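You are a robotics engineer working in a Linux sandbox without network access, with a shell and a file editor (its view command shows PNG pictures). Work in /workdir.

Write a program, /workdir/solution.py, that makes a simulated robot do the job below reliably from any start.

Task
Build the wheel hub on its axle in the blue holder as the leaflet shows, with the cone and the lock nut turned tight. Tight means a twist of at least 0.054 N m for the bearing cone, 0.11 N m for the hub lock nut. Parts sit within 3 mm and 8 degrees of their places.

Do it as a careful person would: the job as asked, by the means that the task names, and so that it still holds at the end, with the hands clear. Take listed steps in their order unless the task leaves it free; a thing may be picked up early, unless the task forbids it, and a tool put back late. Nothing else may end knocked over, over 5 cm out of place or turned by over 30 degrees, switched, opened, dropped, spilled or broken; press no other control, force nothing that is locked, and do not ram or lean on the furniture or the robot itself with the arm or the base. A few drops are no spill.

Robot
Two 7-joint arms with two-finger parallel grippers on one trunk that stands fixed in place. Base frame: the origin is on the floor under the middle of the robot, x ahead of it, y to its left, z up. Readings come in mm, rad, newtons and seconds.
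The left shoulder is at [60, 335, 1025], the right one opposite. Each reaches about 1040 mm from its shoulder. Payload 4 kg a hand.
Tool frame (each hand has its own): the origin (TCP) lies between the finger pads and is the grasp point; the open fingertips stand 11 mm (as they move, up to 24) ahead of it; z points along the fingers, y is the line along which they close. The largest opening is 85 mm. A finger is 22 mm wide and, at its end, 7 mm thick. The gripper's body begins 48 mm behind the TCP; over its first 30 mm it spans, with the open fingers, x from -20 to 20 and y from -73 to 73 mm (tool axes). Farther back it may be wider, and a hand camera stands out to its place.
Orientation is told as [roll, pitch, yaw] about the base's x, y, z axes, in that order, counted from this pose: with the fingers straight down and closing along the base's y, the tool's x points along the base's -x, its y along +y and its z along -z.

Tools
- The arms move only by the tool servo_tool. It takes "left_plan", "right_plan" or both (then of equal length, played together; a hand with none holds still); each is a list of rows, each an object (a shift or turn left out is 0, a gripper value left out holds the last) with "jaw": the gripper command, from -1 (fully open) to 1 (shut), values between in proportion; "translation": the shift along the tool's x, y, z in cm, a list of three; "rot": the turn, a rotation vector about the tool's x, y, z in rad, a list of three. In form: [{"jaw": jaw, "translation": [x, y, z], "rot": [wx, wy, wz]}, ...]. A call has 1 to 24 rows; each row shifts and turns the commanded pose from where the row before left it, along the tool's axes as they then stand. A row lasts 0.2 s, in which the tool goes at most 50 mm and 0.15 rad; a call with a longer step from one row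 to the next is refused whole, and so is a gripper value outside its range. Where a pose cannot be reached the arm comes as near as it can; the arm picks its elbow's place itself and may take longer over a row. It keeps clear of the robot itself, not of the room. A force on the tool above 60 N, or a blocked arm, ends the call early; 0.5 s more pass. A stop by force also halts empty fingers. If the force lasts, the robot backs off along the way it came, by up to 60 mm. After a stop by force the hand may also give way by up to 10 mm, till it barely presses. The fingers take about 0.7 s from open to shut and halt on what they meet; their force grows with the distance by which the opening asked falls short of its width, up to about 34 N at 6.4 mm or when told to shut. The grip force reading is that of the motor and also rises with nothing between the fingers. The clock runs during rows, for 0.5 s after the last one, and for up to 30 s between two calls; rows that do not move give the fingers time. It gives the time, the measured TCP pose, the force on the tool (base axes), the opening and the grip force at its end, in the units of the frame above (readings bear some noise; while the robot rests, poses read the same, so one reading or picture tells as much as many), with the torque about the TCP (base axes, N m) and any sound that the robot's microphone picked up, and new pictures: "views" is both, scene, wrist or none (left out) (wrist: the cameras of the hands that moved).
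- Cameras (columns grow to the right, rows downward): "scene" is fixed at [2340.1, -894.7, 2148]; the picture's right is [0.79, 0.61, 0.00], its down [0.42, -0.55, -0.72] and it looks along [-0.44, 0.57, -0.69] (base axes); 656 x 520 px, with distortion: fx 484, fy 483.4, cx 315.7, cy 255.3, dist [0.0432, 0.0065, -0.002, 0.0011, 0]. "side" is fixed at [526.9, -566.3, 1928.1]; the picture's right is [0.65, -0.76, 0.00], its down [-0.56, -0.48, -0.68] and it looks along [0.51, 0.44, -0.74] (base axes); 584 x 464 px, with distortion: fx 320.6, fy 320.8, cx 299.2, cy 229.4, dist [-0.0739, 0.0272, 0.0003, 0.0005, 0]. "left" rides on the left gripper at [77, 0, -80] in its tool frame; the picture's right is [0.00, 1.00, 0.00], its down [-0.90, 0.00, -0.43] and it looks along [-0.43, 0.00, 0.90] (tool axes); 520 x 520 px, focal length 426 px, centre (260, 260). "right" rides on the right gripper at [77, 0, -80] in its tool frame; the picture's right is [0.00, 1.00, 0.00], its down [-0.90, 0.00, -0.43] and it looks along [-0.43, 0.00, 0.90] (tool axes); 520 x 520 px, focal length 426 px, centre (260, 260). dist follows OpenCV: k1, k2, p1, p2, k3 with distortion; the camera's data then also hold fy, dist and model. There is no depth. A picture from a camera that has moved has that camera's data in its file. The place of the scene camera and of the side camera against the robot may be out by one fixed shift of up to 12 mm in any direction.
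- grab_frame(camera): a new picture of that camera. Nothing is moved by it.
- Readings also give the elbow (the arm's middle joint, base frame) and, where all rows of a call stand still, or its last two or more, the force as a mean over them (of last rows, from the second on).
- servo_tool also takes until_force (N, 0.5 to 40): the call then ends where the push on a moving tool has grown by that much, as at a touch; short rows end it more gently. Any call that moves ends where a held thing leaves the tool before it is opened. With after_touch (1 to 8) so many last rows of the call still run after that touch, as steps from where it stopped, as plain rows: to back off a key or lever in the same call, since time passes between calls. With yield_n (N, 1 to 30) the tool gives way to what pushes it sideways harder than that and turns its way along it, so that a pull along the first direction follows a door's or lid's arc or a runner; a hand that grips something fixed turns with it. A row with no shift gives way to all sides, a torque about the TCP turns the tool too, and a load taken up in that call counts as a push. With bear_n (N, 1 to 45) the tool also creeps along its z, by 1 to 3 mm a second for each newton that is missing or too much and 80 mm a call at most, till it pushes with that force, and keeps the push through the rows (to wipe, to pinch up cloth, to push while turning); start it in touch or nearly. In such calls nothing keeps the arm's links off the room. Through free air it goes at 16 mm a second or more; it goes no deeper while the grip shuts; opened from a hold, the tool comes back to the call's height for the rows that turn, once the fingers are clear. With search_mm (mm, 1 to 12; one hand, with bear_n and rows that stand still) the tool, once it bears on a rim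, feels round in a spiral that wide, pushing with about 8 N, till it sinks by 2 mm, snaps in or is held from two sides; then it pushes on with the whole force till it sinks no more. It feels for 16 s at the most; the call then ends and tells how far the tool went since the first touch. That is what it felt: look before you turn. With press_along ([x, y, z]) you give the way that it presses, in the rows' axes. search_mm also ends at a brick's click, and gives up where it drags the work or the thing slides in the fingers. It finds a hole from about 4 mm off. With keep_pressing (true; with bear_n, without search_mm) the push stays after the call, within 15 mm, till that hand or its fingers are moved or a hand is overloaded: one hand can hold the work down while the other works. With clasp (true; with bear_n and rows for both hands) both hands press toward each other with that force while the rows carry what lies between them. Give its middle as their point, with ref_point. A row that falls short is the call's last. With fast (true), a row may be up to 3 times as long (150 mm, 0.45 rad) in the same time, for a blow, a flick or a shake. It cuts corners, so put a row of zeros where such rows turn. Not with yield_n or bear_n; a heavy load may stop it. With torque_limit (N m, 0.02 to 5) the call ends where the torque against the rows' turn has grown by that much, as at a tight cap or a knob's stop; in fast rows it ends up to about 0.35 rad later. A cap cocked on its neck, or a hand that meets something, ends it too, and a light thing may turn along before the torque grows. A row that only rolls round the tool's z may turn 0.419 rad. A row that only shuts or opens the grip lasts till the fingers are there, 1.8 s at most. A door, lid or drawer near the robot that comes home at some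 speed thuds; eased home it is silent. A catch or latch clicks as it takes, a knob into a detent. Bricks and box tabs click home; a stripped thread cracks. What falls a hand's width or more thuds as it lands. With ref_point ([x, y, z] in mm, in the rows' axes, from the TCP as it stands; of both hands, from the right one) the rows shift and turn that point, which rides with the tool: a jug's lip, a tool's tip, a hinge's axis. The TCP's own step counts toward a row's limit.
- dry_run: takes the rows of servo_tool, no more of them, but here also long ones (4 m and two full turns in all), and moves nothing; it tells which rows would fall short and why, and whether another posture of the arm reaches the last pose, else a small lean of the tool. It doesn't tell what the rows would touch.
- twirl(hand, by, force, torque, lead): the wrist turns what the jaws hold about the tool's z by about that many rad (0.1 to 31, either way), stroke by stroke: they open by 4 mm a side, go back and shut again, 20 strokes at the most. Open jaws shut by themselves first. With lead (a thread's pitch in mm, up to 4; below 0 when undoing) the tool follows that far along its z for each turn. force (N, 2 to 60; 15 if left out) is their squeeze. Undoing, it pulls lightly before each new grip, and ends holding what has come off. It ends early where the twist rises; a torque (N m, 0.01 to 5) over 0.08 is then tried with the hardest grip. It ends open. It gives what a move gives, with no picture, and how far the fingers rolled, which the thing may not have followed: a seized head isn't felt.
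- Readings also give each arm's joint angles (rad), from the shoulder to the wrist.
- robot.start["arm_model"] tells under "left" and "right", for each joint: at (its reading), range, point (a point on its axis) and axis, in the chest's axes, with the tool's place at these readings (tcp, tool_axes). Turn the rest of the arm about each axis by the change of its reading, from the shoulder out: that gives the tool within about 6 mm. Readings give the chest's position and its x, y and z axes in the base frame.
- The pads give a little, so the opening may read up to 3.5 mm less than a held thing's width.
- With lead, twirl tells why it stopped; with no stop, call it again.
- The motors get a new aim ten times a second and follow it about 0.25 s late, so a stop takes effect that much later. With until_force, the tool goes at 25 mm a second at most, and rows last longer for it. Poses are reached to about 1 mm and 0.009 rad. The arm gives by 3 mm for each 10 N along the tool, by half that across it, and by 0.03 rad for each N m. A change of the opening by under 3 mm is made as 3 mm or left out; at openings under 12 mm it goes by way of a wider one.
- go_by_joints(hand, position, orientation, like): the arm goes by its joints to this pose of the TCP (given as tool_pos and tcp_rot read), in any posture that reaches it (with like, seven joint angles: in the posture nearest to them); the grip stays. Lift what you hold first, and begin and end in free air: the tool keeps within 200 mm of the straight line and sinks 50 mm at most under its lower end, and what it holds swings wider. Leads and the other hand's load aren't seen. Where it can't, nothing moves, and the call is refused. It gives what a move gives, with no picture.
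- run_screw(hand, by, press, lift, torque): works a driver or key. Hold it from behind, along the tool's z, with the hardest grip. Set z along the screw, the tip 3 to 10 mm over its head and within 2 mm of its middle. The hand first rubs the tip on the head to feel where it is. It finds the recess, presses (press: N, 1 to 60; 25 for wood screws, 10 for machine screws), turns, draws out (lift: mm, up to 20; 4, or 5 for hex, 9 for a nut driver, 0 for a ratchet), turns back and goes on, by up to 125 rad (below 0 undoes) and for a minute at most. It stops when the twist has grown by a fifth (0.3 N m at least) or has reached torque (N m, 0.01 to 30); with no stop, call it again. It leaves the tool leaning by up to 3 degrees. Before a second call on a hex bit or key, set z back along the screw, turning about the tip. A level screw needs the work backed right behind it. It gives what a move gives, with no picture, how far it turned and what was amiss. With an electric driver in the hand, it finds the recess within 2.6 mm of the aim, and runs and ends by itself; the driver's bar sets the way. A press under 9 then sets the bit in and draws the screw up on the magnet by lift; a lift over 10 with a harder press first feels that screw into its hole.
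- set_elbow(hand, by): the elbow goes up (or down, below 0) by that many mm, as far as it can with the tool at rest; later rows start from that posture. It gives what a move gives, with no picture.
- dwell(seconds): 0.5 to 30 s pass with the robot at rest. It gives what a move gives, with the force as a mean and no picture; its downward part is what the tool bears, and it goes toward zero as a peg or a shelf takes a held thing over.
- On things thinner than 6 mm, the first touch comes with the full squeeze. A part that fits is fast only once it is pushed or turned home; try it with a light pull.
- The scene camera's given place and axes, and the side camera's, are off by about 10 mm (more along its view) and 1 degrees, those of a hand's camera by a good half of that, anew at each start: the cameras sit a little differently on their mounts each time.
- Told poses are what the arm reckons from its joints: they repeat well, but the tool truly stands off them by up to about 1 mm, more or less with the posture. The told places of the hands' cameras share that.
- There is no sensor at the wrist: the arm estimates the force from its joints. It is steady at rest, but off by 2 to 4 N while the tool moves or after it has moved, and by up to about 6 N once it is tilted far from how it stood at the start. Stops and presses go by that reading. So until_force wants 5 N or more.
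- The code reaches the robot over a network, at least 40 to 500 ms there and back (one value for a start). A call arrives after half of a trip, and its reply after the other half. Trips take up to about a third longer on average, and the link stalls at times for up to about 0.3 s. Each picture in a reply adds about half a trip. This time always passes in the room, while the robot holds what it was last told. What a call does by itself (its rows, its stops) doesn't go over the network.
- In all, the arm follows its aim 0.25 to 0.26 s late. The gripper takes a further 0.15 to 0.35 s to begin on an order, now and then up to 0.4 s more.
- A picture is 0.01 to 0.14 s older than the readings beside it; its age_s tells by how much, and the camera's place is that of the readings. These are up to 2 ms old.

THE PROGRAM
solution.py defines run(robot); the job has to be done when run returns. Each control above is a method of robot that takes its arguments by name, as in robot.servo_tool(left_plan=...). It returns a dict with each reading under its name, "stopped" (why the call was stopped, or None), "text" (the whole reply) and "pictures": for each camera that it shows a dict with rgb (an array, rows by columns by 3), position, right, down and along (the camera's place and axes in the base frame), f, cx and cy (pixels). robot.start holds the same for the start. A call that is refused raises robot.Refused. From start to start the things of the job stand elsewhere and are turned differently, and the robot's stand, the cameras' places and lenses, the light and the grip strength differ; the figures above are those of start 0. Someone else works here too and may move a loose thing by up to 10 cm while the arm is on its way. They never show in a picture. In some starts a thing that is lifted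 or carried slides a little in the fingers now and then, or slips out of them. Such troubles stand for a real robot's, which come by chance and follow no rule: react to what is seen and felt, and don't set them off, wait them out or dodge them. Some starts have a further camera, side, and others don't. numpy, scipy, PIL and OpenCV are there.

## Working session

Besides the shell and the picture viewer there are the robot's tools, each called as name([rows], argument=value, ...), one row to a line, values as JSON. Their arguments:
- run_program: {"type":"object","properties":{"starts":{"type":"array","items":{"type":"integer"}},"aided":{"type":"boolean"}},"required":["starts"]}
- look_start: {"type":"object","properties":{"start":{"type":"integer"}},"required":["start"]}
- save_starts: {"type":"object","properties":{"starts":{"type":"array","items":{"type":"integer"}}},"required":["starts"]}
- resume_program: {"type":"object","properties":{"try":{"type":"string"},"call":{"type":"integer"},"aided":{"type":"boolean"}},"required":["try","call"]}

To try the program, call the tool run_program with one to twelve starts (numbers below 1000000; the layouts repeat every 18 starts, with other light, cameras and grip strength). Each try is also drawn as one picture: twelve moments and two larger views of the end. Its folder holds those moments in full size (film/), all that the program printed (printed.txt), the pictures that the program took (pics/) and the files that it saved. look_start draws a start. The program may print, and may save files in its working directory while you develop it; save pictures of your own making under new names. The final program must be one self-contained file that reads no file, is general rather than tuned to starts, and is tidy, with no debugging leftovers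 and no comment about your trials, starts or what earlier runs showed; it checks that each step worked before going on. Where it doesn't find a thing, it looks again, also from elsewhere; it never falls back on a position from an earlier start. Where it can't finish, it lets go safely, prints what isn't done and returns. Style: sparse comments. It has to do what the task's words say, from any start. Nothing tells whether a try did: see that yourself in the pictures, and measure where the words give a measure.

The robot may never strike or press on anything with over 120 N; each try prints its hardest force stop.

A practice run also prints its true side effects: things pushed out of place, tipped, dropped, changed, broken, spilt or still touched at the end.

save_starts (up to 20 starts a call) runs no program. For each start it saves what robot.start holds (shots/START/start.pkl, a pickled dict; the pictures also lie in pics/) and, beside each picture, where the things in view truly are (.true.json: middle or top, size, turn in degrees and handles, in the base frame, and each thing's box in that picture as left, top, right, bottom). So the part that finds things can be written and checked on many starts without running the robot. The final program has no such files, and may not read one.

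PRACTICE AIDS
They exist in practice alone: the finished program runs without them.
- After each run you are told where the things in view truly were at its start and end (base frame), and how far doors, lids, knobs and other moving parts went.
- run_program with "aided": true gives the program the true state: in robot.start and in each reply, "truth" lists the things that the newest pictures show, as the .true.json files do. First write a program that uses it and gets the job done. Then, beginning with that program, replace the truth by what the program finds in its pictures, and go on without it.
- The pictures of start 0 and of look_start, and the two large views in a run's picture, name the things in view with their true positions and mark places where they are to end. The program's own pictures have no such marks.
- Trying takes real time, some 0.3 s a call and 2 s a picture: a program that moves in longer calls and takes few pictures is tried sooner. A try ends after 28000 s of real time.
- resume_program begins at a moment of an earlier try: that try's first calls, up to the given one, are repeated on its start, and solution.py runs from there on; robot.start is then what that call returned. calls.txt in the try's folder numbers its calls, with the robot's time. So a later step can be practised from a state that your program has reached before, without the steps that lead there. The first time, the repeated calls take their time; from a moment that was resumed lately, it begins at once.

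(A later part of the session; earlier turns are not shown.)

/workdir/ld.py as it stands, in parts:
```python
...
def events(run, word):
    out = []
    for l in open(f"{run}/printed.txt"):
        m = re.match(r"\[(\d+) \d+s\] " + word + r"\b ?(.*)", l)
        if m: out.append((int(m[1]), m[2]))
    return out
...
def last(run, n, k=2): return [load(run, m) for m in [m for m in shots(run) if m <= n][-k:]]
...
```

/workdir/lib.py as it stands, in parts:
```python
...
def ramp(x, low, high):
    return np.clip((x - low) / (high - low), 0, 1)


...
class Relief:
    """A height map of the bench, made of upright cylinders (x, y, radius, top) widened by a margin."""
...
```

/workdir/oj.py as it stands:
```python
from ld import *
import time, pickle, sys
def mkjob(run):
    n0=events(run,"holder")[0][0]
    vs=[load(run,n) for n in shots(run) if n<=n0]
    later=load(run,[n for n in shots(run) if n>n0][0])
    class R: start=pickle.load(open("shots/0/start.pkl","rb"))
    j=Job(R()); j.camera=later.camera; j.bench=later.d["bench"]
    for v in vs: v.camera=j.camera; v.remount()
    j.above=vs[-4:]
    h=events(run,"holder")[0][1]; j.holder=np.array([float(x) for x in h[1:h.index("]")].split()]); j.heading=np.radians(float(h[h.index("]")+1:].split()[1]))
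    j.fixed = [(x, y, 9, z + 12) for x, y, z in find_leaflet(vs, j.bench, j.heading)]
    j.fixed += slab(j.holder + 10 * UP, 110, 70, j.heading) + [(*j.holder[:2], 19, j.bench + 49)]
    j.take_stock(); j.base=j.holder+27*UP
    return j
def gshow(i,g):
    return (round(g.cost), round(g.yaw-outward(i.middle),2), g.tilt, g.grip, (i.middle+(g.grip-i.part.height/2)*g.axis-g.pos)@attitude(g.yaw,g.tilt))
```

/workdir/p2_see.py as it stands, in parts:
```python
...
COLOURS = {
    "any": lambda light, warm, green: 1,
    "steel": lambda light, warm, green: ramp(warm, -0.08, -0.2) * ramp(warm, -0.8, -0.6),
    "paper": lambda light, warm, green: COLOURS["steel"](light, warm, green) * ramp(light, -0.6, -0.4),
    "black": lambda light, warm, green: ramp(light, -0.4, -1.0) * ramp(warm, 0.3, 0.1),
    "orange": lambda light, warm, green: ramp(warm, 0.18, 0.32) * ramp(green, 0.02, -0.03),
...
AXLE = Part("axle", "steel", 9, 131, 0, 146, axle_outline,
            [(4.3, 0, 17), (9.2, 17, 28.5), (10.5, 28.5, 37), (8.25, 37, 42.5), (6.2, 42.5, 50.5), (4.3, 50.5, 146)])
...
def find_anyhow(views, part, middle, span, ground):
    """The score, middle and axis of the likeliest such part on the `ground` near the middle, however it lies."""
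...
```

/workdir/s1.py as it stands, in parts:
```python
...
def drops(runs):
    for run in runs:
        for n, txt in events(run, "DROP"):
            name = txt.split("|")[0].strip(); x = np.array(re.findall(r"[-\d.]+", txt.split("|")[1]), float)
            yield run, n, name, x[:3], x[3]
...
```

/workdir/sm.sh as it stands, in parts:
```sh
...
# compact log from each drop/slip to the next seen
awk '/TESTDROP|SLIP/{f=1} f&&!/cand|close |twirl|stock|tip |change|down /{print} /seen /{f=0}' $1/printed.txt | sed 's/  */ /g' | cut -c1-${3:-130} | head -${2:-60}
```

run_program(starts=[0,2,9,1,3,8], aided=true)

```text
start 0: the program ran to its end; ended at 703 s after 342 calls; force stops 0; side effects: none; picture: runs/029_start0/film.png
truly, at the start (base frame, mm): hub axle middle [568.0, 239.0, 833.0], turned -70.0 degrees; dust ring middle [590.0, -45.0, 770.0], turned -99.0 degrees; ball cage middle [639.0, -52.0, 771.0], turned -99.0 degrees; hub shell middle [781.0, 88.0, 783.0], turned 153.0 degrees; ball cage middle [632.0, -102.0, 771.0], turned -99.0 degrees; dust ring middle [582.0, -94.0, 770.0], turned -99.0 degrees; brass spacer middle [575.0, -144.0, 770.0], turned -99.0 degrees; bearing cone middle [711.0, -57.0, 771.0], turned -50.0 degrees; hub lock nut middle [624.0, -151.0, 772.0], turned -99.0 degrees; axle block middle [568.0, 239.0, 764.0], turned -70.0 degrees; hub parts board middle [632.0, -102.0, 762.0], turned -99.0 degrees
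truly, at the end (base frame, mm): hub axle middle [656.0, 79.0, 855.0], turned 176.0 degrees; dust ring middle [590.0, -45.0, 770.0], turned -99.0 degrees; ball cage middle [639.0, -52.0, 771.0], turned -99.0 degrees; hub shell middle [781.0, 88.0, 783.0], turned 153.0 degrees; ball cage middle [632.0, -102.0, 771.0], turned -99.0 degrees; dust ring middle [582.0, -94.0, 770.0], turned -99.0 degrees; brass spacer middle [575.0, -144.0, 770.0], turned -99.0 degrees; bearing cone middle [711.0, -57.0, 771.0], turned -50.0 degrees; hub lock nut middle [624.0, -151.0, 772.0], turned -99.0 degrees; hub parts board middle [632.0, -102.0, 762.0], turned -99.0 degrees; hand brush middle [750.0, -350.0, 789.0], turned 5.0 degrees
er [ 574.82 -144.74  765.16] 0.633 0.629 2
[276 555s] cand lock nut [ 624.17 -151.3   766.56] 0.719 0.689 2
[276 555s] stock [('dust ring', [583.0, -93.0, 769.0]), ('dust ring', [589.0, -45.0, 767.0]), ('ball cage', [639.0, -52.0, 770.0]), ('ball cage', [632.0, -102.0, 770.0]), ('hub shell', [781.0, 88.0, 782.0]), ('bearing cone', [711.0, -57.0, 770.0]), ('brass spacer', [575.0, -145.0, 768.0]), ('lock nut', [624.0, -151.0, 771.0])]
[276 555s] search axle 0.705 [641.35  95.91 824.81] [ 0.04 -0.14  0.99]
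[283 576s] lies axle 0.522 [638.03 123.46 821.01] [ 0.02 -0.1   1.  ]
[283 576s] close axle [638.03 123.46 821.01] False
[292 593s] search axle 0.548 [700.12  92.89 778.82] [ 0.13 -0.91  0.38]
[302 615s] search axle 0.8 [629.44 390.51 807.85] [-0.32  0.64  0.7 ]
[310 633s] lies axle 0.624 [651.83 355.55 823.23] [-0.01  0.11  0.99]
[316 643s] lies axle 0.648 [653.37 354.86 823.38] [0.07 0.03 1.  ]
[316 643s] close axle [653.37 354.86 823.38] False
[325 659s] cand dust ring [583.69 -93.71 768.01] 0.679 0.679 2
[325 659s] cand dust ring [589.36 -45.28 763.96] 0.66 0.641 2
[325 659s] cand ball cage [639.47 -52.3  766.56] 0.614 0.609 2
[325 659s] cand ball cage [ 631.67 -101.9   765.31] 0.596 0.584 2
[325 659s] cand hub shell [780.97  88.   749.06] 0.572 0.449 2
[325 659s] cand bearing cone [711.62 -57.15 758.51] 0.696 0.583 2
[325 659s] cand bearing cone [660.27  82.25 761.06] 0.272 0.121 2
[325 659s] cand brass spacer [ 575.17 -144.39  764.66] 0.639 0.637 2
[325 659s] cand lock nut [ 624.32 -151.3   766.36] 0.719 0.699 2
[325 659s] stock [('dust ring', [584.0, -94.0, 771.0]), ('dust ring', [589.0, -45.0, 766.0]), ('ball cage', [639.0, -52.0, 770.0]), ('ball cage', [632.0, -102.0, 769.0]), ('hub shell', [781.0, 88.0, 782.0]), ('bearing cone', [712.0, -57.0, 770.0]), ('brass spacer', [575.0, -144.0, 767.0]), ('lock nut', [624.0, -151.0, 770.0])]
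[325 659s] search axle 0.637 [689.46 113.42 820.15] [-0.04 -0.13  0.99]
[332 680s] lies axle 0.489 [694.36  98.34 760.6 ] [ 0.05 -1.    0.06]
[332 680s] close axle [694.36  98.34 760.6 ] False
[341 697s] search axle 0.532 [709.63  -7.8  775.44] [-0.06  0.99 -0.14]
Stopped: the axle could not be found or picked up. Not done: axle, dust ring, ball cage, hub shell, ball cage, dust ring, bearing cone, brass spacer, lock nut.
[342 703s] SHORT [  1.65   1.76 -26.11] 0.001 -0.0 [ 0.56  1.16 -0.18  0.04  0.18  1.47  0.  ]
[342 703s] END 720.993 [-0.86  0.16 -0.64  0.03 -1.4  -1.35 -2.07] [1.33 1.64 1.71 2.4  1.86 2.04 2.15] 643

start 2: the program ran to its end; ended at 148 s after 82 calls; force stops 0; side effects: none; picture: runs/029_start2/film.png
truly, at the start (base frame, mm): hub axle middle [598.0, 262.0, 833.0], turned -124.0 degrees; dust ring middle [633.0, -34.0, 770.0], turned -88.0 degrees; ball cage middle [683.0, -33.0, 771.0], turned -88.0 degrees; hub shell middle [769.0, 193.0, 783.0], turned 165.0 degrees; ball cage middle [684.0, -83.0, 771.0], turned -88.0 degrees; dust ring middle [634.0, -84.0, 770.0], turned -88.0 degrees; brass spacer middle [636.0, -134.0, 770.0], turned -88.0 degrees; bearing cone middle [681.0, 254.0, 761.0], turned 157.0 degrees; hub lock nut middle [686.0, -133.0, 772.0], turned -88.0 degrees; axle block middle [598.0, 262.0, 764.0], turned -124.0 degrees; hand brush middle [750.0, -300.0, 789.0], turned 5.0 degrees; hub parts board middle [684.0, -83.0, 762.0], turned -88.0 degrees
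truly, at the end (base frame, mm): hub axle middle [665.0, 130.0, 850.0], turned -149.0 degrees; dust ring middle [633.0, -34.0, 770.0], turned -88.0 degrees; ball cage middle [683.0, -33.0, 771.0], turned -88.0 degrees; hub shell middle [769.0, 193.0, 783.0], turned 165.0 degrees; ball cage middle [684.0, -83.0, 771.0], turned -88.0 degrees; dust ring middle [634.0, -84.0, 770.0], turned -88.0 degrees; brass spacer middle [636.0, -134.0, 770.0], turned -88.0 degrees; bearing cone middle [681.0, 254.0, 761.0], turned 157.0 degrees; hub lock nut middle [686.0, -133.0, 772.0], turned -88.0 degrees; axle block middle [598.0, 263.0, 764.0], turned -124.0 degrees; hub parts board middle [684.0, -83.0, 762.0], turned -88.0 degrees
1.0, 770.0]), ('hub shell', [770.0, 195.0, 783.0]), ('bearing cone', [681.0, 256.0, 761.0]), ('brass spacer', [637.0, -133.0, 767.0]), ('lock nut', [686.0, -131.0, 771.0])]
[22 40s] bore [664.76 131.48 750.24] 0.545
[32 52s] cand axle [598.36 263.68 760.64] 0.527 0.382 2
[32 52s] close axle [598.21 263.68 833.24] True
[32 52s] grip 0.0 0.0 0 [0. 0. 1.] 131 [ 0.   0.  11.7]
[35 59s] down [-0.01 -0.28  0.46] None
[36 61s] took 8.8
[38 65s] TESTDROP axle
[40 69s] SLIP axle [617.56 258.03 797.2 ] [-47.2  126.55  19.96] 0
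[45 78s]    T hub axle [613.0, 262.0, 833.0] -129.0 0 [760.0, 906.0]
[45 78s]    T axle block [598.0, 263.0, 764.0] -124.0 0 [750.0, 777.0]
[51 86s] cand axle [621.01 255.48 759.24] 0.205 0.134 1
[51 86s] cand axle [612.36 263.58 759.24] 0.477 0.149 1
[51 86s] cand dust ring [634.46 -82.38 766.54] 0.672 0.671 2
[51 86s] cand dust ring [632.76 -33.24 763.54] 0.615 0.541 2
[51 86s] cand ball cage [683.21 -30.82 767.04] 0.558 0.541 2
[51 86s] cand ball cage [685.11 -81.42 764.64] 0.543 0.502 2
[51 86s] cand hub shell [769.81 194.43 750.44] 0.568 0.451 2
[51 86s] cand bearing cone [681.11 256.18 750.49] 0.677 0.603 3
[51 86s] cand brass spacer [ 636.92 -133.6   763.99] 0.635 0.632 2
[51 86s] cand lock nut [ 686.41 -131.12  766.59] 0.682 0.666 2
[51 86s] stock [('axle', [612.0, 264.0, 832.0]), ('dust ring', [634.0, -82.0, 769.0]), ('dust ring', [633.0, -33.0, 766.0]), ('ball cage', [683.0, -31.0, 771.0]), ('ball cage', [685.0, -81.0, 768.0]), ('hub shell', [770.0, 194.0, 783.0]), ('bearing cone', [681.0, 256.0, 761.0]), ('brass spacer', [637.0, -134.0, 766.0]), ('lock nut', [686.0, -131.0, 771.0])]
[58 103s] lies axle 1.178 [613.21 262.71 835.54] [-0.01  0.01  1.  ]
[58 103s] close axle [613.01 263.06 833.24] True
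[58 103s] grip 0.0 0.0 0 [0. 0. 1.] 131 [ 0.   0.  11.7]
[63 116s] down [-0.01  0.14 -0.24] None
[64 118s] took 8.8
[67 122s]    T hub axle [637.0, 160.0, 888.0] -166.0 0 [815.0, 961.0]
[67 122s] hold axle 0.449 0.02 [-1.55  2.76 -3.29] 8.8
[73 134s] lower [ 0.54 -0.43  0.45] 7.451 False
[74 136s] lower [ 0.35 -0.13  5.35] 2.348 True
[79 143s]    T hub axle [665.0, 130.0, 850.0] -149.0 0 [777.0, 923.0]
[81 146s] change 0.771
[81 146s] tip [  0.85   0.   145.15] 0.583
[81 146s] seen axle [ 0.72  0.   -0.65] 0.522
Stopped: test over. Not done: dust ring, ball cage, hub shell, ball cage, dust ring, bearing cone, brass spacer, lock nut.
[82 148s] END 161.762 [-0.1   0.18 -0.17  0.75 -0.14  0.55 -0.21] [0.53 0.93 0.06 1.96 0.13 1.5  0.45] 643

start 9: the program ran to its end; ended at 542 s after 232 calls; force stops 0; side effects: hb axle on the floor; picture: runs/029_start9/film.png
truly, at the start (base frame, mm): hub axle middle [587.0, 189.0, 833.0], turned -70.0 degrees; dust ring middle [721.0, -53.0, 770.0], turned -106.0 degrees; ball cage middle [769.0, -66.0, 771.0], turned -106.0 degrees; hub shell middle [558.0, 79.0, 783.0], turned 18.0 degrees; ball cage middle [755.0, -114.0, 771.0], turned -106.0 degrees; dust ring middle [707.0, -101.0, 770.0], turned -106.0 degrees; brass spacer middle [693.0, -149.0, 770.0], turned -106.0 degrees; bearing cone middle [577.0, -31.0, 761.0], turned -155.0 degrees; hub lock nut middle [741.0, -163.0, 772.0], turned -106.0 degrees; axle block middle [587.0, 189.0, 764.0], turned -70.0 degrees
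truly, at the end (base frame, mm): hub axle middle [330.0, -13.0, 9.0], turned 143.0 degrees; hub shell middle [558.0, 79.0, 783.0], turned 18.0 degrees; leaflet middle [753.0, 523.0, 883.0], turned -85.0 degrees; axle block middle [587.0, 189.0, 764.0], turned -70.0 degrees
] cand brass spacer [ 693.7  -149.99  762.2 ] 0.647 0.62 2
[154 345s] cand lock nut [ 742.21 -162.41  767.5 ] 0.75 0.706 2
[154 345s] stock [('dust ring', [722.0, -53.0, 768.0]), ('dust ring', [708.0, -101.0, 768.0]), ('ball cage', [756.0, -115.0, 770.0]), ('ball cage', [770.0, -66.0, 770.0]), ('hub shell', [562.0, 78.0, 791.0]), ('bearing cone', [578.0, -31.0, 761.0]), ('brass spacer', [694.0, -150.0, 765.0])]
[154 345s] search axle 0.683 [676.42 333.17 825.87] [-0.05  0.12  0.99]
[162 371s] lies axle 0.59 [682.11 336.18 824.3 ] [-0.05  0.36  0.93]
[162 371s] close axle [682.11 336.18 824.3 ] False
[171 389s] search axle 0.536 [657.93  76.52 811.5 ] [ 0.23 -0.68  0.7 ]
[181 412s] search axle 0.691 [656.51  76.48 824.21] [-0.33  0.31  0.89]
[188 428s] lies axle 0.598 [663.39  67.05 824.13] [ 0.01 -0.02  1.  ]
[188 428s] close axle [663.39  67.05 824.13] False
[197 448s] cand dust ring [ 707.9  -100.57  766.55] 0.687 0.687 2
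[197 448s] cand dust ring [721.74 -52.53 767.35] 0.681 0.681 3
[197 448s] cand ball cage [ 755.71 -114.61  766.6 ] 0.581 0.559 2
[197 448s] cand ball cage [769.61 -66.61 767.2 ] 0.598 0.581 3
[197 448s] cand hub shell [561.86  77.69 758.45] 0.56 0.453 1
[197 448s] cand bearing cone [578.06 -31.21 749.35] 0.7 0.681 2
[197 448s] cand brass spacer [ 694.5  -150.04  760.8 ] 0.641 0.64 2
[197 448s] cand lock nut [ 742.21 -162.71  766.9 ] 0.746 0.704 2
[197 448s] stock [('dust ring', [708.0, -101.0, 769.0]), ('dust ring', [722.0, -53.0, 770.0]), ('ball cage', [770.0, -67.0, 771.0]), ('ball cage', [756.0, -115.0, 770.0]), ('hub shell', [562.0, 78.0, 791.0]), ('bearing cone', [578.0, -31.0, 760.0]), ('brass spacer', [694.0, -150.0, 763.0])]
[197 448s] search axle 0.657 [689.37 112.43 820.51] [-0.06 -0.13  0.99]
[204 470s] lies axle 0.57 [662.42  96.65 821.95] [-0.06  0.02  1.  ]
[204 470s] close axle [662.42  96.65 821.95] False
[213 490s] search axle 0.536 [644.7   93.6  779.84] [ 0.12 -0.94  0.32]
[223 514s] search axle 0.606 [661.47 464.53 780.18] [-0.05  0.98 -0.18]
[231 536s] lies axle 0.612 [668.19 465.4  764.5 ] [-0.11  0.98 -0.16]
[231 536s] close axle [668.19 465.4  764.5 ] False
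Stopped: the axle could not be found or picked up. Not done: axle, dust ring, ball cage, hub shell, ball cage, dust ring, bearing cone, brass spacer, lock nut.
[232 542s] SHORT [ 1.76 -0.68  3.55] -0.011 0.006 [ 0.26  0.74  0.62  0.9   0.04  1.44 -1.26]
[232 542s] END 527.437 [-0.61  0.15 -0.34  0.02 -0.36  0.58 -1.48] [0.92 1.21 0.68 1.91 0.21 1.6  1.49] 643

start 1: the program ran to its end; ended at 344 s after 159 calls; force stops 0; side effects: none; picture: runs/029_start1/film.png
truly, at the start (base frame, mm): hub axle middle [299.0, 519.0, 833.0], turned -38.0 degrees; dust ring middle [589.0, 417.0, 770.0], turned -59.0 degrees; ball cage middle [632.0, 442.0, 771.0], turned -59.0 degrees; hub shell middle [490.0, 611.0, 783.0], turned -67.0 degrees; ball cage middle [658.0, 400.0, 771.0], turned -59.0 degrees; dust ring middle [615.0, 374.0, 770.0], turned -59.0 degrees; brass spacer middle [641.0, 331.0, 770.0], turned -59.0 degrees; bearing cone middle [369.0, 566.0, 761.0], turned -23.0 degrees; hub lock nut middle [684.0, 357.0, 772.0], turned -59.0 degrees; axle block middle [299.0, 519.0, 764.0], turned -38.0 degrees; hub parts board middle [658.0, 400.0, 762.0], turned -59.0 degrees
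truly, at the end (base frame, mm): hub axle middle [449.0, 491.0, 850.0], turned 12.0 degrees; dust ring middle [589.0, 417.0, 770.0], turned -59.0 degrees; ball cage middle [632.0, 442.0, 771.0], turned -59.0 degrees; hub shell middle [490.0, 611.0, 783.0], turned -67.0 degrees; ball cage middle [658.0, 400.0, 771.0], turned -59.0 degrees; dust ring middle [615.0, 374.0, 770.0], turned -59.0 degrees; bearing cone middle [369.0, 566.0, 761.0], turned -23.0 degrees; axle block middle [298.0, 520.0, 764.0], turned -38.0 degrees; hub parts board middle [658.0, 400.0, 762.0], turned -59.0 degrees
close axle [337.62 460.93 759.02] True
[79 167s] grip 166.719 0.391 -0.25 [ 0.68  0.73 -0.05] 100 [ 1.6  0.  19.7]
[82 180s] down [-0.16  0.2   0.05] None
[83 182s] took 8.8
[87 192s]    T hub axle [645.0, 613.0, 781.0] -165.0 90 [766.0, 796.0]
[87 192s] hold axle 0.401 0.02 [0.   1.17 1.33] 8.8
[89 197s]    T hub axle [645.0, 612.0, 780.0] -163.0 91 [764.0, 797.0]
[89 197s] hold axle 0.41 0.0 [ 0.08 -0.29  0.15] 8.8
[89 197s] aside axle [652.83 581.53 781.32] -0.224 1.346
[90 205s] lower [ 0.45 -0.67  3.6 ] -17.815 True
[96 222s]    T hub axle [652.0, 613.0, 758.0] 1.0 93 [741.0, 775.0]
[100 228s] lies axle 1.19 [653.76 613.21 757.7 ] [ 0.21 -0.98 -0.07]
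[100 228s] close axle [653.76 613.21 757.7 ] True
[100 228s] grip 103.632 1.345 0.9 [ 0.21 -0.98 -0.07] 70 [-7.   0.  19.7]
[107 244s] down [ 0.14 -0.9   0.77] None
[108 246s] took 8.8
[112 256s]    T hub axle [420.0, 464.0, 887.0] 28.0 1 [813.0, 960.0]
[112 256s] hold axle 0.388 -0.02 [0.05 0.25 0.35] 8.8
[115 265s] lower [-0.31 -0.69 -0.68] 6.319 False
[116 267s] lower [-0.48  0.24  8.77] 5.775 True
[118 269s] twist None
[119 272s] lower [-0.42  0.29  9.  ] 6.0 True
[121 274s] STOP servo_tool stopped in row 2 (left hand): the torque grew by the amount asked; the commanded pose is now the measured one
[121 274s] twist stopped in row 2 (left hand): the torque grew by the amount asked; the commanded pose is now the measured one
[122 276s] lower [-0.48  0.12  9.08] 6.083 True
[128 287s]    T hub axle [450.0, 491.0, 856.0] 39.0 1 [783.0, 929.0]
[130 290s] change 0.678
[130 290s] tip [  2.6    0.35 150.95] 0.591
[130 290s] seen axle [2.47 0.21 5.15] 0.459
[134 300s] down [ 0.47 -0.07  0.69] None
[135 302s] took 8.8
[136 304s] lower [1.9  0.61 8.15] 5.149 True
[138 306s] twist None
[139 308s] lower [ 2.32 -0.49  8.75] 5.755 True
[141 311s] twist None
[142 313s] lower [ 1.83 -0.4   8.75] 5.753 True
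[144 316s] twist None
[145 319s] lower [ 1.04 -0.89  7.76] 4.762 True
[147 321s] twist None
[148 324s] lower [1.63 0.35 7.25] 4.253 True
[150 326s] twist None
[151 329s] lower [ 0.77 -0.3   2.26] -0.745 False
[156 338s]    T hub axle [449.0, 491.0, 850.0] 12.0 0 [777.0, 923.0]
[158 341s] change 0.665
[158 341s] tip [  0.35   0.   144.05] 0.556
[158 341s] seen axle [ 0.36  0.   -2.  ] 0.498
Stopped: test over. Not done: dust ring, ball cage, hub shell, ball cage, dust ring, bearing cone, brass spacer, lock nut.
[159 344s] END 337.158 [-1.82 -0.45 -1.84  0.46 -0.23  0.52 -2.55] [0.82 1.36 1.33 2.53 1.59 1.92 1.06] 644

start 3: the program ran to its end; ended at 479 s after 238 calls; force stops 0; side effects: hb axle on the floor; picture: runs/029_start3/film.png
truly, at the start (base frame, mm): hub axle middle [586.0, 219.0, 833.0], turned -96.0 degrees; dust ring middle [618.0, -77.0, 770.0], turned -102.0 degrees; ball cage middle [667.0, -88.0, 771.0], turned -102.0 degrees; hub shell middle [563.0, 127.0, 783.0], turned 154.0 degrees; ball cage middle [656.0, -137.0, 771.0], turned -102.0 degrees; dust ring middle [607.0, -126.0, 770.0], turned -102.0 degrees; brass spacer middle [597.0, -175.0, 770.0], turned -102.0 degrees; bearing cone middle [560.0, 26.0, 761.0], turned 83.0 degrees; hub lock nut middle [646.0, -186.0, 772.0], turned -102.0 degrees; axle block middle [586.0, 219.0, 764.0], turned -96.0 degrees; hub parts board middle [656.0, -137.0, 762.0], turned -102.0 degrees; leaflet middle [688.0, 522.0, 883.0], turned -77.0 degrees; hand brush middle [750.0, -350.0, 789.0], turned 5.0 degrees
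truly, at the end (base frame, mm): hub axle middle [409.0, 281.0, 9.0], turned -85.0 degrees; dust ring middle [618.0, -77.0, 770.0], turned -102.0 degrees; ball cage middle [667.0, -88.0, 771.0], turned -102.0 degrees; hub shell middle [563.0, 127.0, 783.0], turned 154.0 degrees; ball cage middle [656.0, -137.0, 771.0], turned -102.0 degrees; dust ring middle [607.0, -126.0, 770.0], turned -102.0 degrees; brass spacer middle [597.0, -175.0, 770.0], turned -102.0 degrees; bearing cone middle [560.0, 26.0, 761.0], turned 83.0 degrees; hub lock nut middle [646.0, -186.0, 772.0], turned -102.0 degrees; hub parts board middle [656.0, -137.0, 762.0], turned -102.0 degrees; hand brush middle [750.0, -350.0, 789.0], turned 5.0 degrees
hell [563.28 128.48 751.31] 0.606 0.461 2
[179 345s] cand bearing cone [560.18  28.48 750.16] 0.735 0.725 2
[179 345s] cand brass spacer [ 597.2  -173.11  766.31] 0.675 0.674 2
[179 345s] cand lock nut [ 645.43 -183.67  766.71] 0.701 0.658 2
[179 345s] stock [('dust ring', [608.0, -124.0, 768.0]), ('dust ring', [618.0, -75.0, 770.0]), ('ball cage', [656.0, -135.0, 769.0]), ('ball cage', [667.0, -86.0, 771.0]), ('hub shell', [563.0, 128.0, 784.0]), ('bearing cone', [560.0, 28.0, 761.0]), ('brass spacer', [597.0, -173.0, 769.0]), ('lock nut', [645.0, -184.0, 771.0])]
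[179 345s] search axle 0.647 [688.41 115.23 822.06] [-0.04 -0.12  0.99]
[186 366s] lies axle 0.494 [636.95  98.45 767.69] [-0.07 -0.98 -0.21]
[186 366s] close axle [636.95  98.45 767.69] False
[195 384s] search axle 0.884 [671.77  89.83 818.38] [ 0.37 -0.18  0.91]
[202 398s] lies axle 0.603 [661.56  91.47 827.46] [-0.12 -0.1   0.99]
[202 398s] close axle [661.56  91.47 827.46] False
[211 415s] search axle 0.553 [553.51 152.97 847.86] [-0.02  0.06  1.  ]
[221 436s] cand dust ring [ 607.4  -123.73  766.31] 0.725 0.721 2
[221 436s] cand dust ring [618.32 -75.15 766.96] 0.696 0.69 2
[221 436s] cand ball cage [666.18 -85.67 766.61] 0.573 0.536 2
[221 436s] cand ball cage [ 655.58 -134.87  766.56] 0.583 0.528 2
[221 436s] cand hub shell [563.28 128.43 751.36] 0.601 0.456 2
[221 436s] cand bearing cone [559.88  28.48 749.51] 0.738 0.729 2
[221 436s] cand brass spacer [ 597.05 -173.46  765.61] 0.655 0.654 2
[221 436s] cand lock nut [ 645.43 -184.12  765.96] 0.696 0.661 2
[221 436s] stock [('dust ring', [607.0, -124.0, 769.0]), ('dust ring', [618.0, -75.0, 769.0]), ('ball cage', [666.0, -86.0, 770.0]), ('ball cage', [656.0, -135.0, 770.0]), ('hub shell', [563.0, 128.0, 784.0]), ('bearing cone', [560.0, 28.0, 761.0]), ('brass spacer', [597.0, -173.0, 768.0]), ('lock nut', [645.0, -184.0, 770.0])]
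[221 436s] search axle 0.615 [642.7   36.5  822.27] [0.09 0.02 1.  ]
[228 456s] lies axle 0.508 [644.38  32.17 823.69] [ 0.12 -0.01  0.99]
[228 456s] close axle [644.38  32.17 823.69] False
[237 473s] search axle 0.469 [636.87  70.14 763.96] [0.01 1.   0.05]
Stopped: the axle could not be found or picked up. Not done: axle, dust ring, ball cage, hub shell, ball cage, dust ring, bearing cone, brass spacer, lock nut.
[238 479s] SHORT [-1.77  0.42 -5.61] 0.004 0.015 [ 0.57  1.14 -0.11  0.03  0.11  1.5   0.  ]
[238 479s] END 523.302 [-0.79  0.15 -0.66  0.34 -0.33  0.49 -2.06] [0.7  1.3  0.65 1.92 0.32 1.61 1.45] 642

start 8: the program ran to its end; ended at 867 s after 377 calls; force stops 0; side effects: hb axle on the floor; picture: runs/029_start8/film.png
truly, at the start (base frame, mm): hub axle middle [604.0, 246.0, 833.0], turned -67.0 degrees; dust ring middle [670.0, -48.0, 770.0], turned -121.0 degrees; ball cage middle [712.0, -74.0, 771.0], turned -121.0 degrees; hub shell middle [777.0, 120.0, 783.0], turned -164.0 degrees; ball cage middle [686.0, -116.0, 771.0], turned -121.0 degrees; dust ring middle [644.0, -90.0, 770.0], turned -121.0 degrees; brass spacer middle [618.0, -133.0, 770.0], turned -121.0 degrees; bearing cone middle [696.0, -193.0, 771.0], turned -153.0 degrees; hub lock nut middle [660.0, -159.0, 772.0], turned -121.0 degrees; axle block middle [604.0, 246.0, 764.0], turned -67.0 degrees; hub parts board middle [686.0, -116.0, 762.0], turned -121.0 degrees; hand brush middle [750.0, -350.0, 789.0], turned 5.0 degrees
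truly, at the end (base frame, mm): hub axle middle [526.0, -81.0, 9.0], turned -86.0 degrees; dust ring middle [670.0, -48.0, 770.0], turned -121.0 degrees; ball cage middle [712.0, -74.0, 771.0], turned -121.0 degrees; hub shell middle [777.0, 120.0, 783.0], turned -164.0 degrees; ball cage middle [686.0, -116.0, 771.0], turned -121.0 degrees; dust ring middle [644.0, -90.0, 770.0], turned -121.0 degrees; brass spacer middle [618.0, -133.0, 770.0], turned -121.0 degrees; bearing cone middle [696.0, -193.0, 771.0], turned -153.0 degrees; hub lock nut middle [660.0, -159.0, 772.0], turned -121.0 degrees; hub parts board middle [686.0, -116.0, 762.0], turned -121.0 degrees; hand brush middle [750.0, -350.0, 789.0], turned 5.0 degrees
9.0]), ('hub shell', [775.0, 120.0, 782.0]), ('bearing cone', [694.0, -192.0, 771.0]), ('brass spacer', [616.0, -133.0, 766.0]), ('lock nut', [659.0, -158.0, 771.0])]
[293 662s] search axle 0.65 [687.05 112.67 820.37] [-0.05 -0.12  0.99]
[297 682s] SHORT [-28.56   7.38  -1.69] -0.001 -0.004 [ 0.01  1.25 -0.8   0.02  0.3   1.93  1.62]
[300 685s] lies axle 0.574 [692.9   64.31 760.82] [0.04 1.   0.07]
[300 685s] close axle [692.9   64.31 760.82] False
[309 705s] search axle 0.771 [665.59  87.28 814.39] [-0.41  0.21 -0.89]
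[316 724s] lies axle 0.531 [632.38  70.92 760.87] [-0.03  1.   -0.06]
[316 724s] close axle [632.38  70.92 760.87] False
[325 744s] search axle 0.683 [723.04 378.23 778.74] [-0.4   0.89  0.24]
[334 766s] lies axle 0.725 [734.59 368.55 760.4 ] [-0.29  0.96 -0.06]
[334 766s] close axle [734.59 368.55 760.4 ] False
[343 784s] cand dust ring [668.09 -47.34 764.39] 0.678 0.666 3
[343 784s] cand dust ring [641.51 -90.03 764.74] 0.699 0.699 2
[343 784s] cand ball cage [710.52 -73.64 765.14] 0.623 0.595 2
[343 784s] cand ball cage [ 684.72 -117.04  762.44] 0.572 0.53 2
[343 784s] cand ball cage [751.17 337.81 750.64] 0.193 0.105 2
[343 784s] cand hub shell [775.02 120.46 749.09] 0.561 0.421 2
[343 784s] cand bearing cone [ 694.37 -192.34  758.09] 0.743 0.693 2
[343 784s] cand bearing cone [ 658.62 -159.09  750.39] 0.648 0.234 2
[343 784s] cand brass spacer [ 616.46 -133.06  763.44] 0.647 0.637 2
[343 784s] cand lock nut [ 658.52 -158.84  765.59] 0.735 0.708 2
[343 784s] stock [('axle', [679.0, 35.0, 840.0]), ('dust ring', [642.0, -90.0, 767.0]), ('dust ring', [668.0, -47.0, 767.0]), ('ball cage', [711.0, -74.0, 769.0]), ('ball cage', [685.0, -117.0, 766.0]), ('hub shell', [775.0, 120.0, 782.0]), ('bearing cone', [694.0, -192.0, 769.0]), ('brass spacer', [616.0, -133.0, 766.0]), ('lock nut', [659.0, -159.0, 770.0])]
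[350 802s] lies axle 0.554 [643.22 122.45 821.76] [ 0.11 -0.09  0.99]
[350 802s] close axle [643.22 122.45 821.76] False
[359 822s] search axle 0.857 [751.14 335.26 820.95] [0.11 0.05 0.99]
[367 842s] lies axle 0.736 [763.82 336.77 820.9 ] [0.11 0.07 0.99]
[367 842s] close axle [763.82 336.77 820.9 ] False
[376 861s] search axle 0.545 [689.66  68.98 768.12] [0.01 1.   0.03]
Stopped: the axle could not be found or picked up. Not done: axle, dust ring, ball cage, hub shell, ball cage, dust ring, bearing cone, brass spacer, lock nut.
[377 867s] END 847.729 [-0.44  0.15 -0.89  0.02 -0.04 -1.65 -2.16] [1.1  1.3  0.7  1.9  1.72 2.06 1.62] 642
```

```bash
cd /workdir; for s in 0 8; do echo "== $s"; grep -v "cand\|stock\|close " runs/029_start$s/printed.txt | sed 's/  */ /g' | cut -c1-140 | head -62; done; for s in 9 3; do echo "== $s"; grep -v "cand\|stock\|close " runs/029_start$s/printed.txt | sed 's/  */ /g' | cut -c1-140 | head -9; done
```

```text
== 0
[17 26s] holder [665.22 79.85 749.01] 0.54 90.053 [-4.39 0.79 -3.24 -0.01 0. -0. ] 1236
[22 42s] bore [664.32 79.85 749.01] 0.535
[32 55s] grip 0.0 0.0 0 [0. 0. 1.] 131 [ 0. 0. 11.7]
[39 67s] down [-0.42 0.25 0.99] None
[40 69s] took 8.8
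[42 73s] TESTDROP axle
[44 77s] SLIP axle [558.4 237.25 794.63] [-105.92 157.4 18.62] 0
[49 85s] T hub axle [650.0, 249.0, 763.0] -75.0 97 [739.0, 787.0]
[49 85s] T axle block [567.0, 239.0, 764.0] -69.0 0 [750.0, 777.0]
[55 94s] search axle 1.088 [650.32 249.47 762.32] [ 0.98 0.16 -0.15]
[62 116s] lies axle 1.18 [650.34 249.65 763.17] [ 0.97 0.16 -0.16]
[62 116s] grip 155.595 0.311 0.9 [ 0.97 0.16 -0.16] 70 [-4. 0. 11.7]
[69 132s] down [ 0.57 0.06 -0.26] None
[70 133s] took 8.8
[73 140s] T hub axle [544.0, 94.0, 789.0] -111.0 97 [765.0, 813.0]
[73 140s] hold axle 0.236 0.06 [ 0.63 -0.52 -3.76] 8.8
[75 146s] T hub axle [545.0, 95.0, 788.0] 177.0 97 [764.0, 812.0]
[75 146s] hold axle 0.249 0.02 [-0.16 -0.06 -0.81] 8.8
[75 146s] aside axle [545.89 104.58 778.01] 0.9 2.556
[76 154s] lower [0.1 0. 2.49] -11.595 False
[82 170s] T hub axle [538.0, 96.0, 758.0] 174.0 93 [741.0, 775.0]
[86 174s] lies axle 1.27 [537.98 95.24 757.23] [-0.09 -0.99 -0.07]
[86 174s] grip 105.146 1.949 0.9 [-0.09 -0.99 -0.07] 100 [-7. -0. 19.7]
[93 190s] down [ 0.62 -0.28 0.66] None
[94 192s] took 8.8
[97 198s] T hub axle [662.0, 40.0, 886.0] -171.0 1 [813.0, 959.0]
[97 198s] hold axle 0.466 0.0 [ 0.39 -5.68 -5.38] 8.8
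[101 206s] lower [-0.05 -0.34 7.75] 14.748 True
[105 212s] SHORT [-0.47 8.07 1.16] 2.65 -0.002 [ 0.08 1.34 0.18 0.1 -0.88 2.01 -1.26]
[106 212s] T hub axle [655.0, 87.0, 891.0] 161.0 1 [818.0, 965.0]
[106 212s] hold axle 0.43 0.0 [ 0.12 0.46 -0.1 ] 8.8
[107 215s] SHORT [ 3.12 47.46 17.06] 2.65 -0.002 [ 0.08 1.34 0.18 0.1 -0.88 2.01 -1.26]
[108 216s] SHORT [-11.06 1.83 17.52] -0.001 0.003 [ 0.07 1.37 0.18 0.03 -0.9 2.03 -1.29]
[109 216s] SHORT [-10.73 1.92 15.15] 0.001 -0.001 [ 0.07 1.38 0.18 0.02 -0.9 2.04 -1.3 ]
[110 217s] SHORT [-10.84 1.82 15.07] -0.001 0.001 [ 0.07 1.38 0.18 0.02 -0.9 2.04 -1.3 ]
[111 218s] SHORT [-10.9 2.03 13.55] 0.001 -0.002 [ 0.07 1.38 0.18 0.02 -0.9 2.04 -1.29]
[112 224s] lower [-4.43 0.13 7.95] 14.951 True
[114 226s] SHORT [ -1.4 -0.1 -16.36] 0.0 0.002 [ 0.08 1.39 0.58 0.03 -1.29 2.02 -1.29]
[115 227s] SHORT [ 5.14 5.51 -14.74] 2.649 0.003 [ 0.08 1.39 0.58 0.03 -1.29 2.02 -1.29]
[116 227s] T hub axle [661.0, 85.0, 876.0] 161.0 1 [802.0, 949.0]
[116 227s] hold axle 0.445 0.0 [-0.24 -0.38 0.15] 8.8
[118 232s] SHORT [ 4.45 45.81 16.91] 2.649 0.003 [ 0.09 1.36 0.68 0.04 -1.4 2.04 -1.3 ]
[119 233s] SHORT [-8.35 0.45 11.65] -0.002 0.009 [ 0.09 1.37 0.68 0.04 -1.39 2.03 -1.28]
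[120 234s] SHORT [-5.73 1.18 5.13] 0.0 0.0 [ 0.09 1.38 0.68 0.03 -1.39 2.02 -1.29]
[121 235s] SHORT [-5.19 0.76 3.74] -0.0 -0.0 [ 0.09 1.39 0.68 0.03 -1.39 2.02 -1.29]
[122 236s] SHORT [-4.86 -0.03 2.44] 0.0 0.0 [ 0.09 1.39 0.68 0.02 -1.39 2.02 -1.29]
[123 239s] lower [-2.76 -0.23 -0.16] 6.836 False
[124 242s] lower [-0.53 -0.61 6.54] 3.538 True
[126 244s] twist None
[127 247s] lower [-0.54 0.38 6.81] 3.808 True
[129 250s] STOP servo_tool stopped in row 2 (left hand): the torque grew by the amount asked; the commanded pose is now the measured one
[129 250s] twist stopped in row 2 (left hand): the torque grew by the amount asked; the commanded pose is now the measured one
[130 252s] lower [ 0.07 -1.03 6.83] 3.834 True
[137 266s] T hub axle [656.0, 79.0, 855.0] 176.0 7 [781.0, 929.0]
[139 268s] change 0.133
[148 282s] search axle 0.798 [638.47 333.51 827.15] [-0.02 0.38 0.93]
[156 306s] lies axle 0.746 [624.18 357.44 766.58] [-0.22 0.95 -0.2 ]
[162 316s] lies axle 0.771 [620.32 374.28 763.96] [ 0.21 -0.98 0.01]
[172 334s] search axle 0.841 [669.39 66.8 819.18] [ 0.46 -0.08 0.89]
[179 348s] lies axle 0.567 [635.74 85.32 822.82] [ 0.03 -0.02 1. ]
[188 366s] search axle 0.801 [600.88 445.05 790.03] [ 0.1 -0.84 0.54]
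[195 384s] SHORT [-2.72 1.32 2.96] -0.0 -0.001 [ 0.74 1.05 1.59 1.51 -0.8 1.21 -0.55]
== 8
[17 28s] holder [663.17 80.16 749.24] 0.556 90.218 [-1.06 0.48 -3.21 -0. 0.01 -0.01] 2361
[22 46s] bore [663.17 80.31 749.24] 0.57
[32 60s] grip 0.0 0.0 0 [0. 0. 1.] 131 [ 0. 0. 11.7]
[39 74s] down [0.38 0.19 0.66] None
[40 76s] took 8.8
[42 80s] TESTDROP axle
[44 84s] SLIP axle [621.32 233.85 795.46] [-41.85 153.54 19.22] 0
[49 93s] T hub axle [614.0, 147.0, 759.0] 158.0 94 [742.0, 777.0]
[55 104s] search axle 0.85 [658.95 374.04 783.7 ] [-0.09 0.89 -0.44]
[62 130s] lies axle 0.839 [656.03 408.5 764.24] [ 0.09 -1. 0.05]
[68 142s] lies axle 0.823 [655.89 409.27 764.21] [ 0.09 -1. 0.02]
[68 142s] grip 464.424 1.537 0.9 [ 0.09 -1. 0.02] 100 [-4. 0. 11.7]
[74 159s] down [-0.22 0.17 29.26] stopped in row 4 (left hand): the force on the tool changed by as much as was asked; the commanded pose no
[74 159s] missed 23.1
[80 172s] T leaflet [753.0, 556.0, 883.0] -81.0 0 [750.0, 1015.0]
[84 178s] lies axle 0.82 [702.68 342.39 838.68] [0.08 0.06 1. ]
[90 190s] lies axle 0.479 [701.57 340.52 828.13] [-0.02 -0.02 1. ]
[99 210s] search axle 0.905 [715.5 343.89 834.96] [0.1 0.01 0.99]
[106 229s] lies axle 0.726 [686.52 377.2 757.54] [-0.18 0.98 -0.04]
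[112 242s] lies axle 0.688 [686.27 376.42 766.05] [-0.17 0.98 -0.12]
[121 260s] search axle 1.02 [612. 146.45 760.05] [-0.1 -0.99 -0.05]
[128 277s] lies axle 1.465 [612.47 147.28 757.8 ] [-0.1 -0.99 -0.06]
[128 277s] grip 173.874 -1.343 0.9 [-0.1 -0.99 -0.06] 70 [-4. 0. 19.7]
[136 302s] down [-0.06 0.46 -0.36] None
[137 304s] took 8.8
[140 311s] T hub axle [531.0, 65.0, 782.0] 143.0 94 [765.0, 800.0]
[140 311s] hold axle 0.278 0.0 [-0.96 -2.25 -4.81] 8.8
[142 315s] T hub axle [532.0, 67.0, 787.0] 143.0 94 [770.0, 805.0]
[142 315s] hold axle 0.3 0.06 [ 0.47 2.36 -1.04] 8.8
[142 315s] aside axle [532.19 83.69 780.48] 0.9 2.471
[143 323s] lower [0.53 0.09 0.32] -22.88 False
[149 340s] T hub axle [535.0, 67.0, 759.0] 162.0 93 [740.0, 777.0]
[153 345s] lies axle 1.461 [533.32 67.19 757.82] [-0.21 -0.97 -0.07]
[153 345s] grip 99.465 1.869 0.9 [-0.21 -0.97 -0.07] 100 [-7. -0. 19.7]
[157 357s] down [0.45 0.74 0.06] None
[158 359s] took 8.8
[162 372s] SHORT [-33.39 -15.98 4.1 ] 0.772 0.403 [0.49 1.26 0.05 0.1 0.14 2.06 0.62]
[163 372s] T hub axle [633.0, 87.0, 886.0] 89.0 23 [813.0, 959.0]
[163 372s] hold axle 0.436 -0.02 [-0.58 0.26 -3.12] 8.8
[164 375s] SHORT [-25.22 24.11 17.73] 0.757 0.374 [0.5 1.24 0.06 0.14 0.15 2.04 0.63]
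[165 376s] SHORT [-13.4 -9.9 13.33] -0.004 0.001 [0.48 1.27 0.06 0.09 0.15 2.06 0.65]
[166 377s] SHORT [-9.9 -5.23 7.35] 0.002 -0.001 [0.48 1.28 0.06 0.08 0.15 2.05 0.65]
[167 379s] SHORT [-8.04 -5.11 6.33] -0.001 0.003 [0.47 1.3 0.07 0.04 0.15 2.07 0.66]
[168 380s] SHORT [-8. -5.51 6.4 ] 0.0 0.0 [0.47 1.3 0.07 0.04 0.15 2.07 0.66]
[169 384s] lower [-1.09 1.43 1.03] 8.032 False
[170 386s] lower [-0.77 1.27 11.13] 8.134 True
[172 390s] twist None
[173 392s] lower [-1.41 -0.17 11.47] 8.474 True
[175 394s] twist None
[176 397s] lower [-0.47 1.23 11.12] 8.124 True
[178 400s] STOP servo_tool stopped in row 4 (left hand): the torque grew by the amount asked; the commanded pose is now the measured one
[178 400s] twist stopped in row 4 (left hand): the torque grew by the amount asked; the commanded pose is now the measured one
[179 403s] lower [ 0.68 -0.18 11.65] 8.647 True
[181 406s] TEXT ['heard: thud']
[184 412s] T hub axle [526.0, -81.0, 9.0] -86.0 93 [-7.0, 24.0]
[184 412s] T axle block [601.0, 259.0, 764.0] -80.0 0 [750.0, 777.0]
[186 415s] change 0.032
[202 449s] lies axle 0.705 [660.76 87.87 819.8 ] [-0.04 -0.23 0.97]
[208 461s] lies axle 0.544 [692.88 70.61 761.14] [ 0.04 1. -0.06]
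[217 481s] search axle 0.932 [714.74 343.75 829.39] [0.09 0.02 1. ]
[224 500s] lies axle 0.701 [684.56 388.24 768.65] [-0.18 0.96 -0.23]
[230 511s] lies axle 0.724 [686.51 377.49 759.11] [-0.17 0.98 0.03]
== 9
[17 29s] holder [666.11 80.04 749.45] 0.54 89.994 [ 4.35 4.41 -2.05 -0. 0. -0.01] 2842
[22 46s] bore [665.56 80.04 749.45] 0.577
[32 61s] grip 0.0 0.0 0 [0. 0. 1.] 131 [ 0. 0. 11.7]
[35 69s] down [-0.41 0.26 0.75] None
[36 71s] took 8.8
[38 75s] TESTDROP axle
[40 80s] SLIP axle [591.38 183.4 794.38] [-74.18 103.36 17.93] 0
[45 89s] T hub axle [330.0, -13.0, 9.0] 143.0 93 [-9.0, 26.0]
[51 100s] search axle 0.852 [677.75 361.69 764.62] [-0.13 0.99 -0.07]
== 3
[17 24s] holder [664.64 81.63 750.21] 0.551 89.547 [-3.87 1.55 -0.69 0.01 0.01 -0.01] 4152
[22 40s] bore [664.08 81.13 750.21] 0.545
[32 52s] grip 0.0 0.0 0 [0. 0. 1.] 131 [ 0. 0. 11.7]
[39 64s] down [-0.39 0.07 0.89] None
[40 66s] took 8.8
[42 69s] TESTDROP axle
[43 72s] TEXT ['heard: thud']
[44 74s] SLIP axle [596.31 219.92 796.37] [-67.78 138.79 19.16] 0
[49 82s] T hub axle [409.0, 281.0, 9.0] -85.0 93 [-8.0, 25.0]
```

```bash
cd /workdir && cat > t4.py <<'E'
from oj import *
from s1 import drops
cases=[]
for run in sorted(glob.glob("runs/02[789]_start*")):
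    for n,t in events(run,"lies"):
        if not t.startswith("axle"): continue
        x=np.array(re.findall(r"-?\d+\.?\d*",t),float); vs=last(run,n,3)
        tr=[y for v in vs for y in v.d["truth"] or [] if y["name"]=="hub axle"]
        true=bool(tr) and np.linalg.norm(np.array(tr[-1]["centre"])-x[1:4])<8
        if true or x[0]>0.72 and "029" in run: 
            if not any(c[0]==run and np.linalg.norm(c[2]-x[1:4])<4 for c in cases): cases.append((run,n,x[1:4],x[4:7],true,vs))
for run,n,name,c,tilt in drops([f"runs/025_start{s}" for s in (200, 201, 203, 205, 206)]):
    if name=="axle": cases.append((run,n,c,None,True,last(run,n,3)))
for a,b in ((0.1,-0.2),(-0.1,-0.45)):
    COLOURS[f"iron{a}"]=lambda light,warm,green,a=a,b=b: COLOURS["steel"](light,warm,green)*ramp(light,a,b)
for run,n,m,a,true,vs in cases:
    out=[]
    for col in ("steel","iron0.1","iron-0.1"):
        AXLE.colour=col
        s,mm,aa=find_anyhow(vs,AXLE,m,40,Relief([],vs[0].d["bench"],0)); out.append(f"{s:.2f}({np.linalg.norm(mm-m):.0f})")
    print(run[5:],n,true,*out,flush=True)
E
python3 t4.py
```

```text
027_start14 53 True 1.27(2) 1.27(3) 1.23(3)
027_start5 57 True 1.24(2) 1.23(3) 1.20(2)
028_start2 62 True 1.19(1) 1.16(1) 1.11(1)
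028_start2 179 True 1.18(0) 1.15(0) 1.11(0)
028_start9 94 True 1.14(2) 1.18(3) 1.12(3)
029_start0 62 True 1.18(0) 1.14(0) 1.08(0)
029_start0 86 True 1.26(1) 1.17(0) 1.11(1)
029_start0 156 False 0.75(1) 0.71(60) 0.61(75)
029_start0 162 False 0.81(3) 0.68(62) 0.68(76)
029_start0 220 False 0.80(6) 0.55(65) 0.56(10)
029_start1 62 True 0.99(2) 0.96(2) 0.93(0)
029_start1 100 True 1.18(0) 0.99(2) 0.89(1)
029_start2 58 True 1.18(1) 1.18(1) 1.16(1)
029_start3 63 False 0.79(4) 0.66(65) 0.56(12)
029_start3 97 False 0.77(10) 0.57(85) 0.53(61)
029_start3 143 False 0.84(91) 0.56(22) 0.55(23)
029_start8 62 False 0.89(4) 0.52(10) 0.54(9)
029_start8 84 False 0.87(5) 0.47(24) 0.68(19)
029_start8 106 False 0.77(13) 0.59(66) 0.58(67)
029_start8 128 True 1.46(0) 1.37(0) 1.33(0)
029_start8 153 True 1.46(0) 1.40(1) 1.35(1)
029_start8 334 False 0.93(29) 0.56(30) 0.54(32)
029_start8 367 False 0.96(91) 0.71(45) 0.62(19)
029_start9 59 False 0.77(2) 0.67(73) 0.67(65)
029_start9 110 False 0.83(10) 0.64(70) 0.52(61)
025_start203 250 True 1.26(2) 1.21(2) 1.16(2)
025_start206 245 True 0.76(5) 0.76(5) 0.79(5)
```

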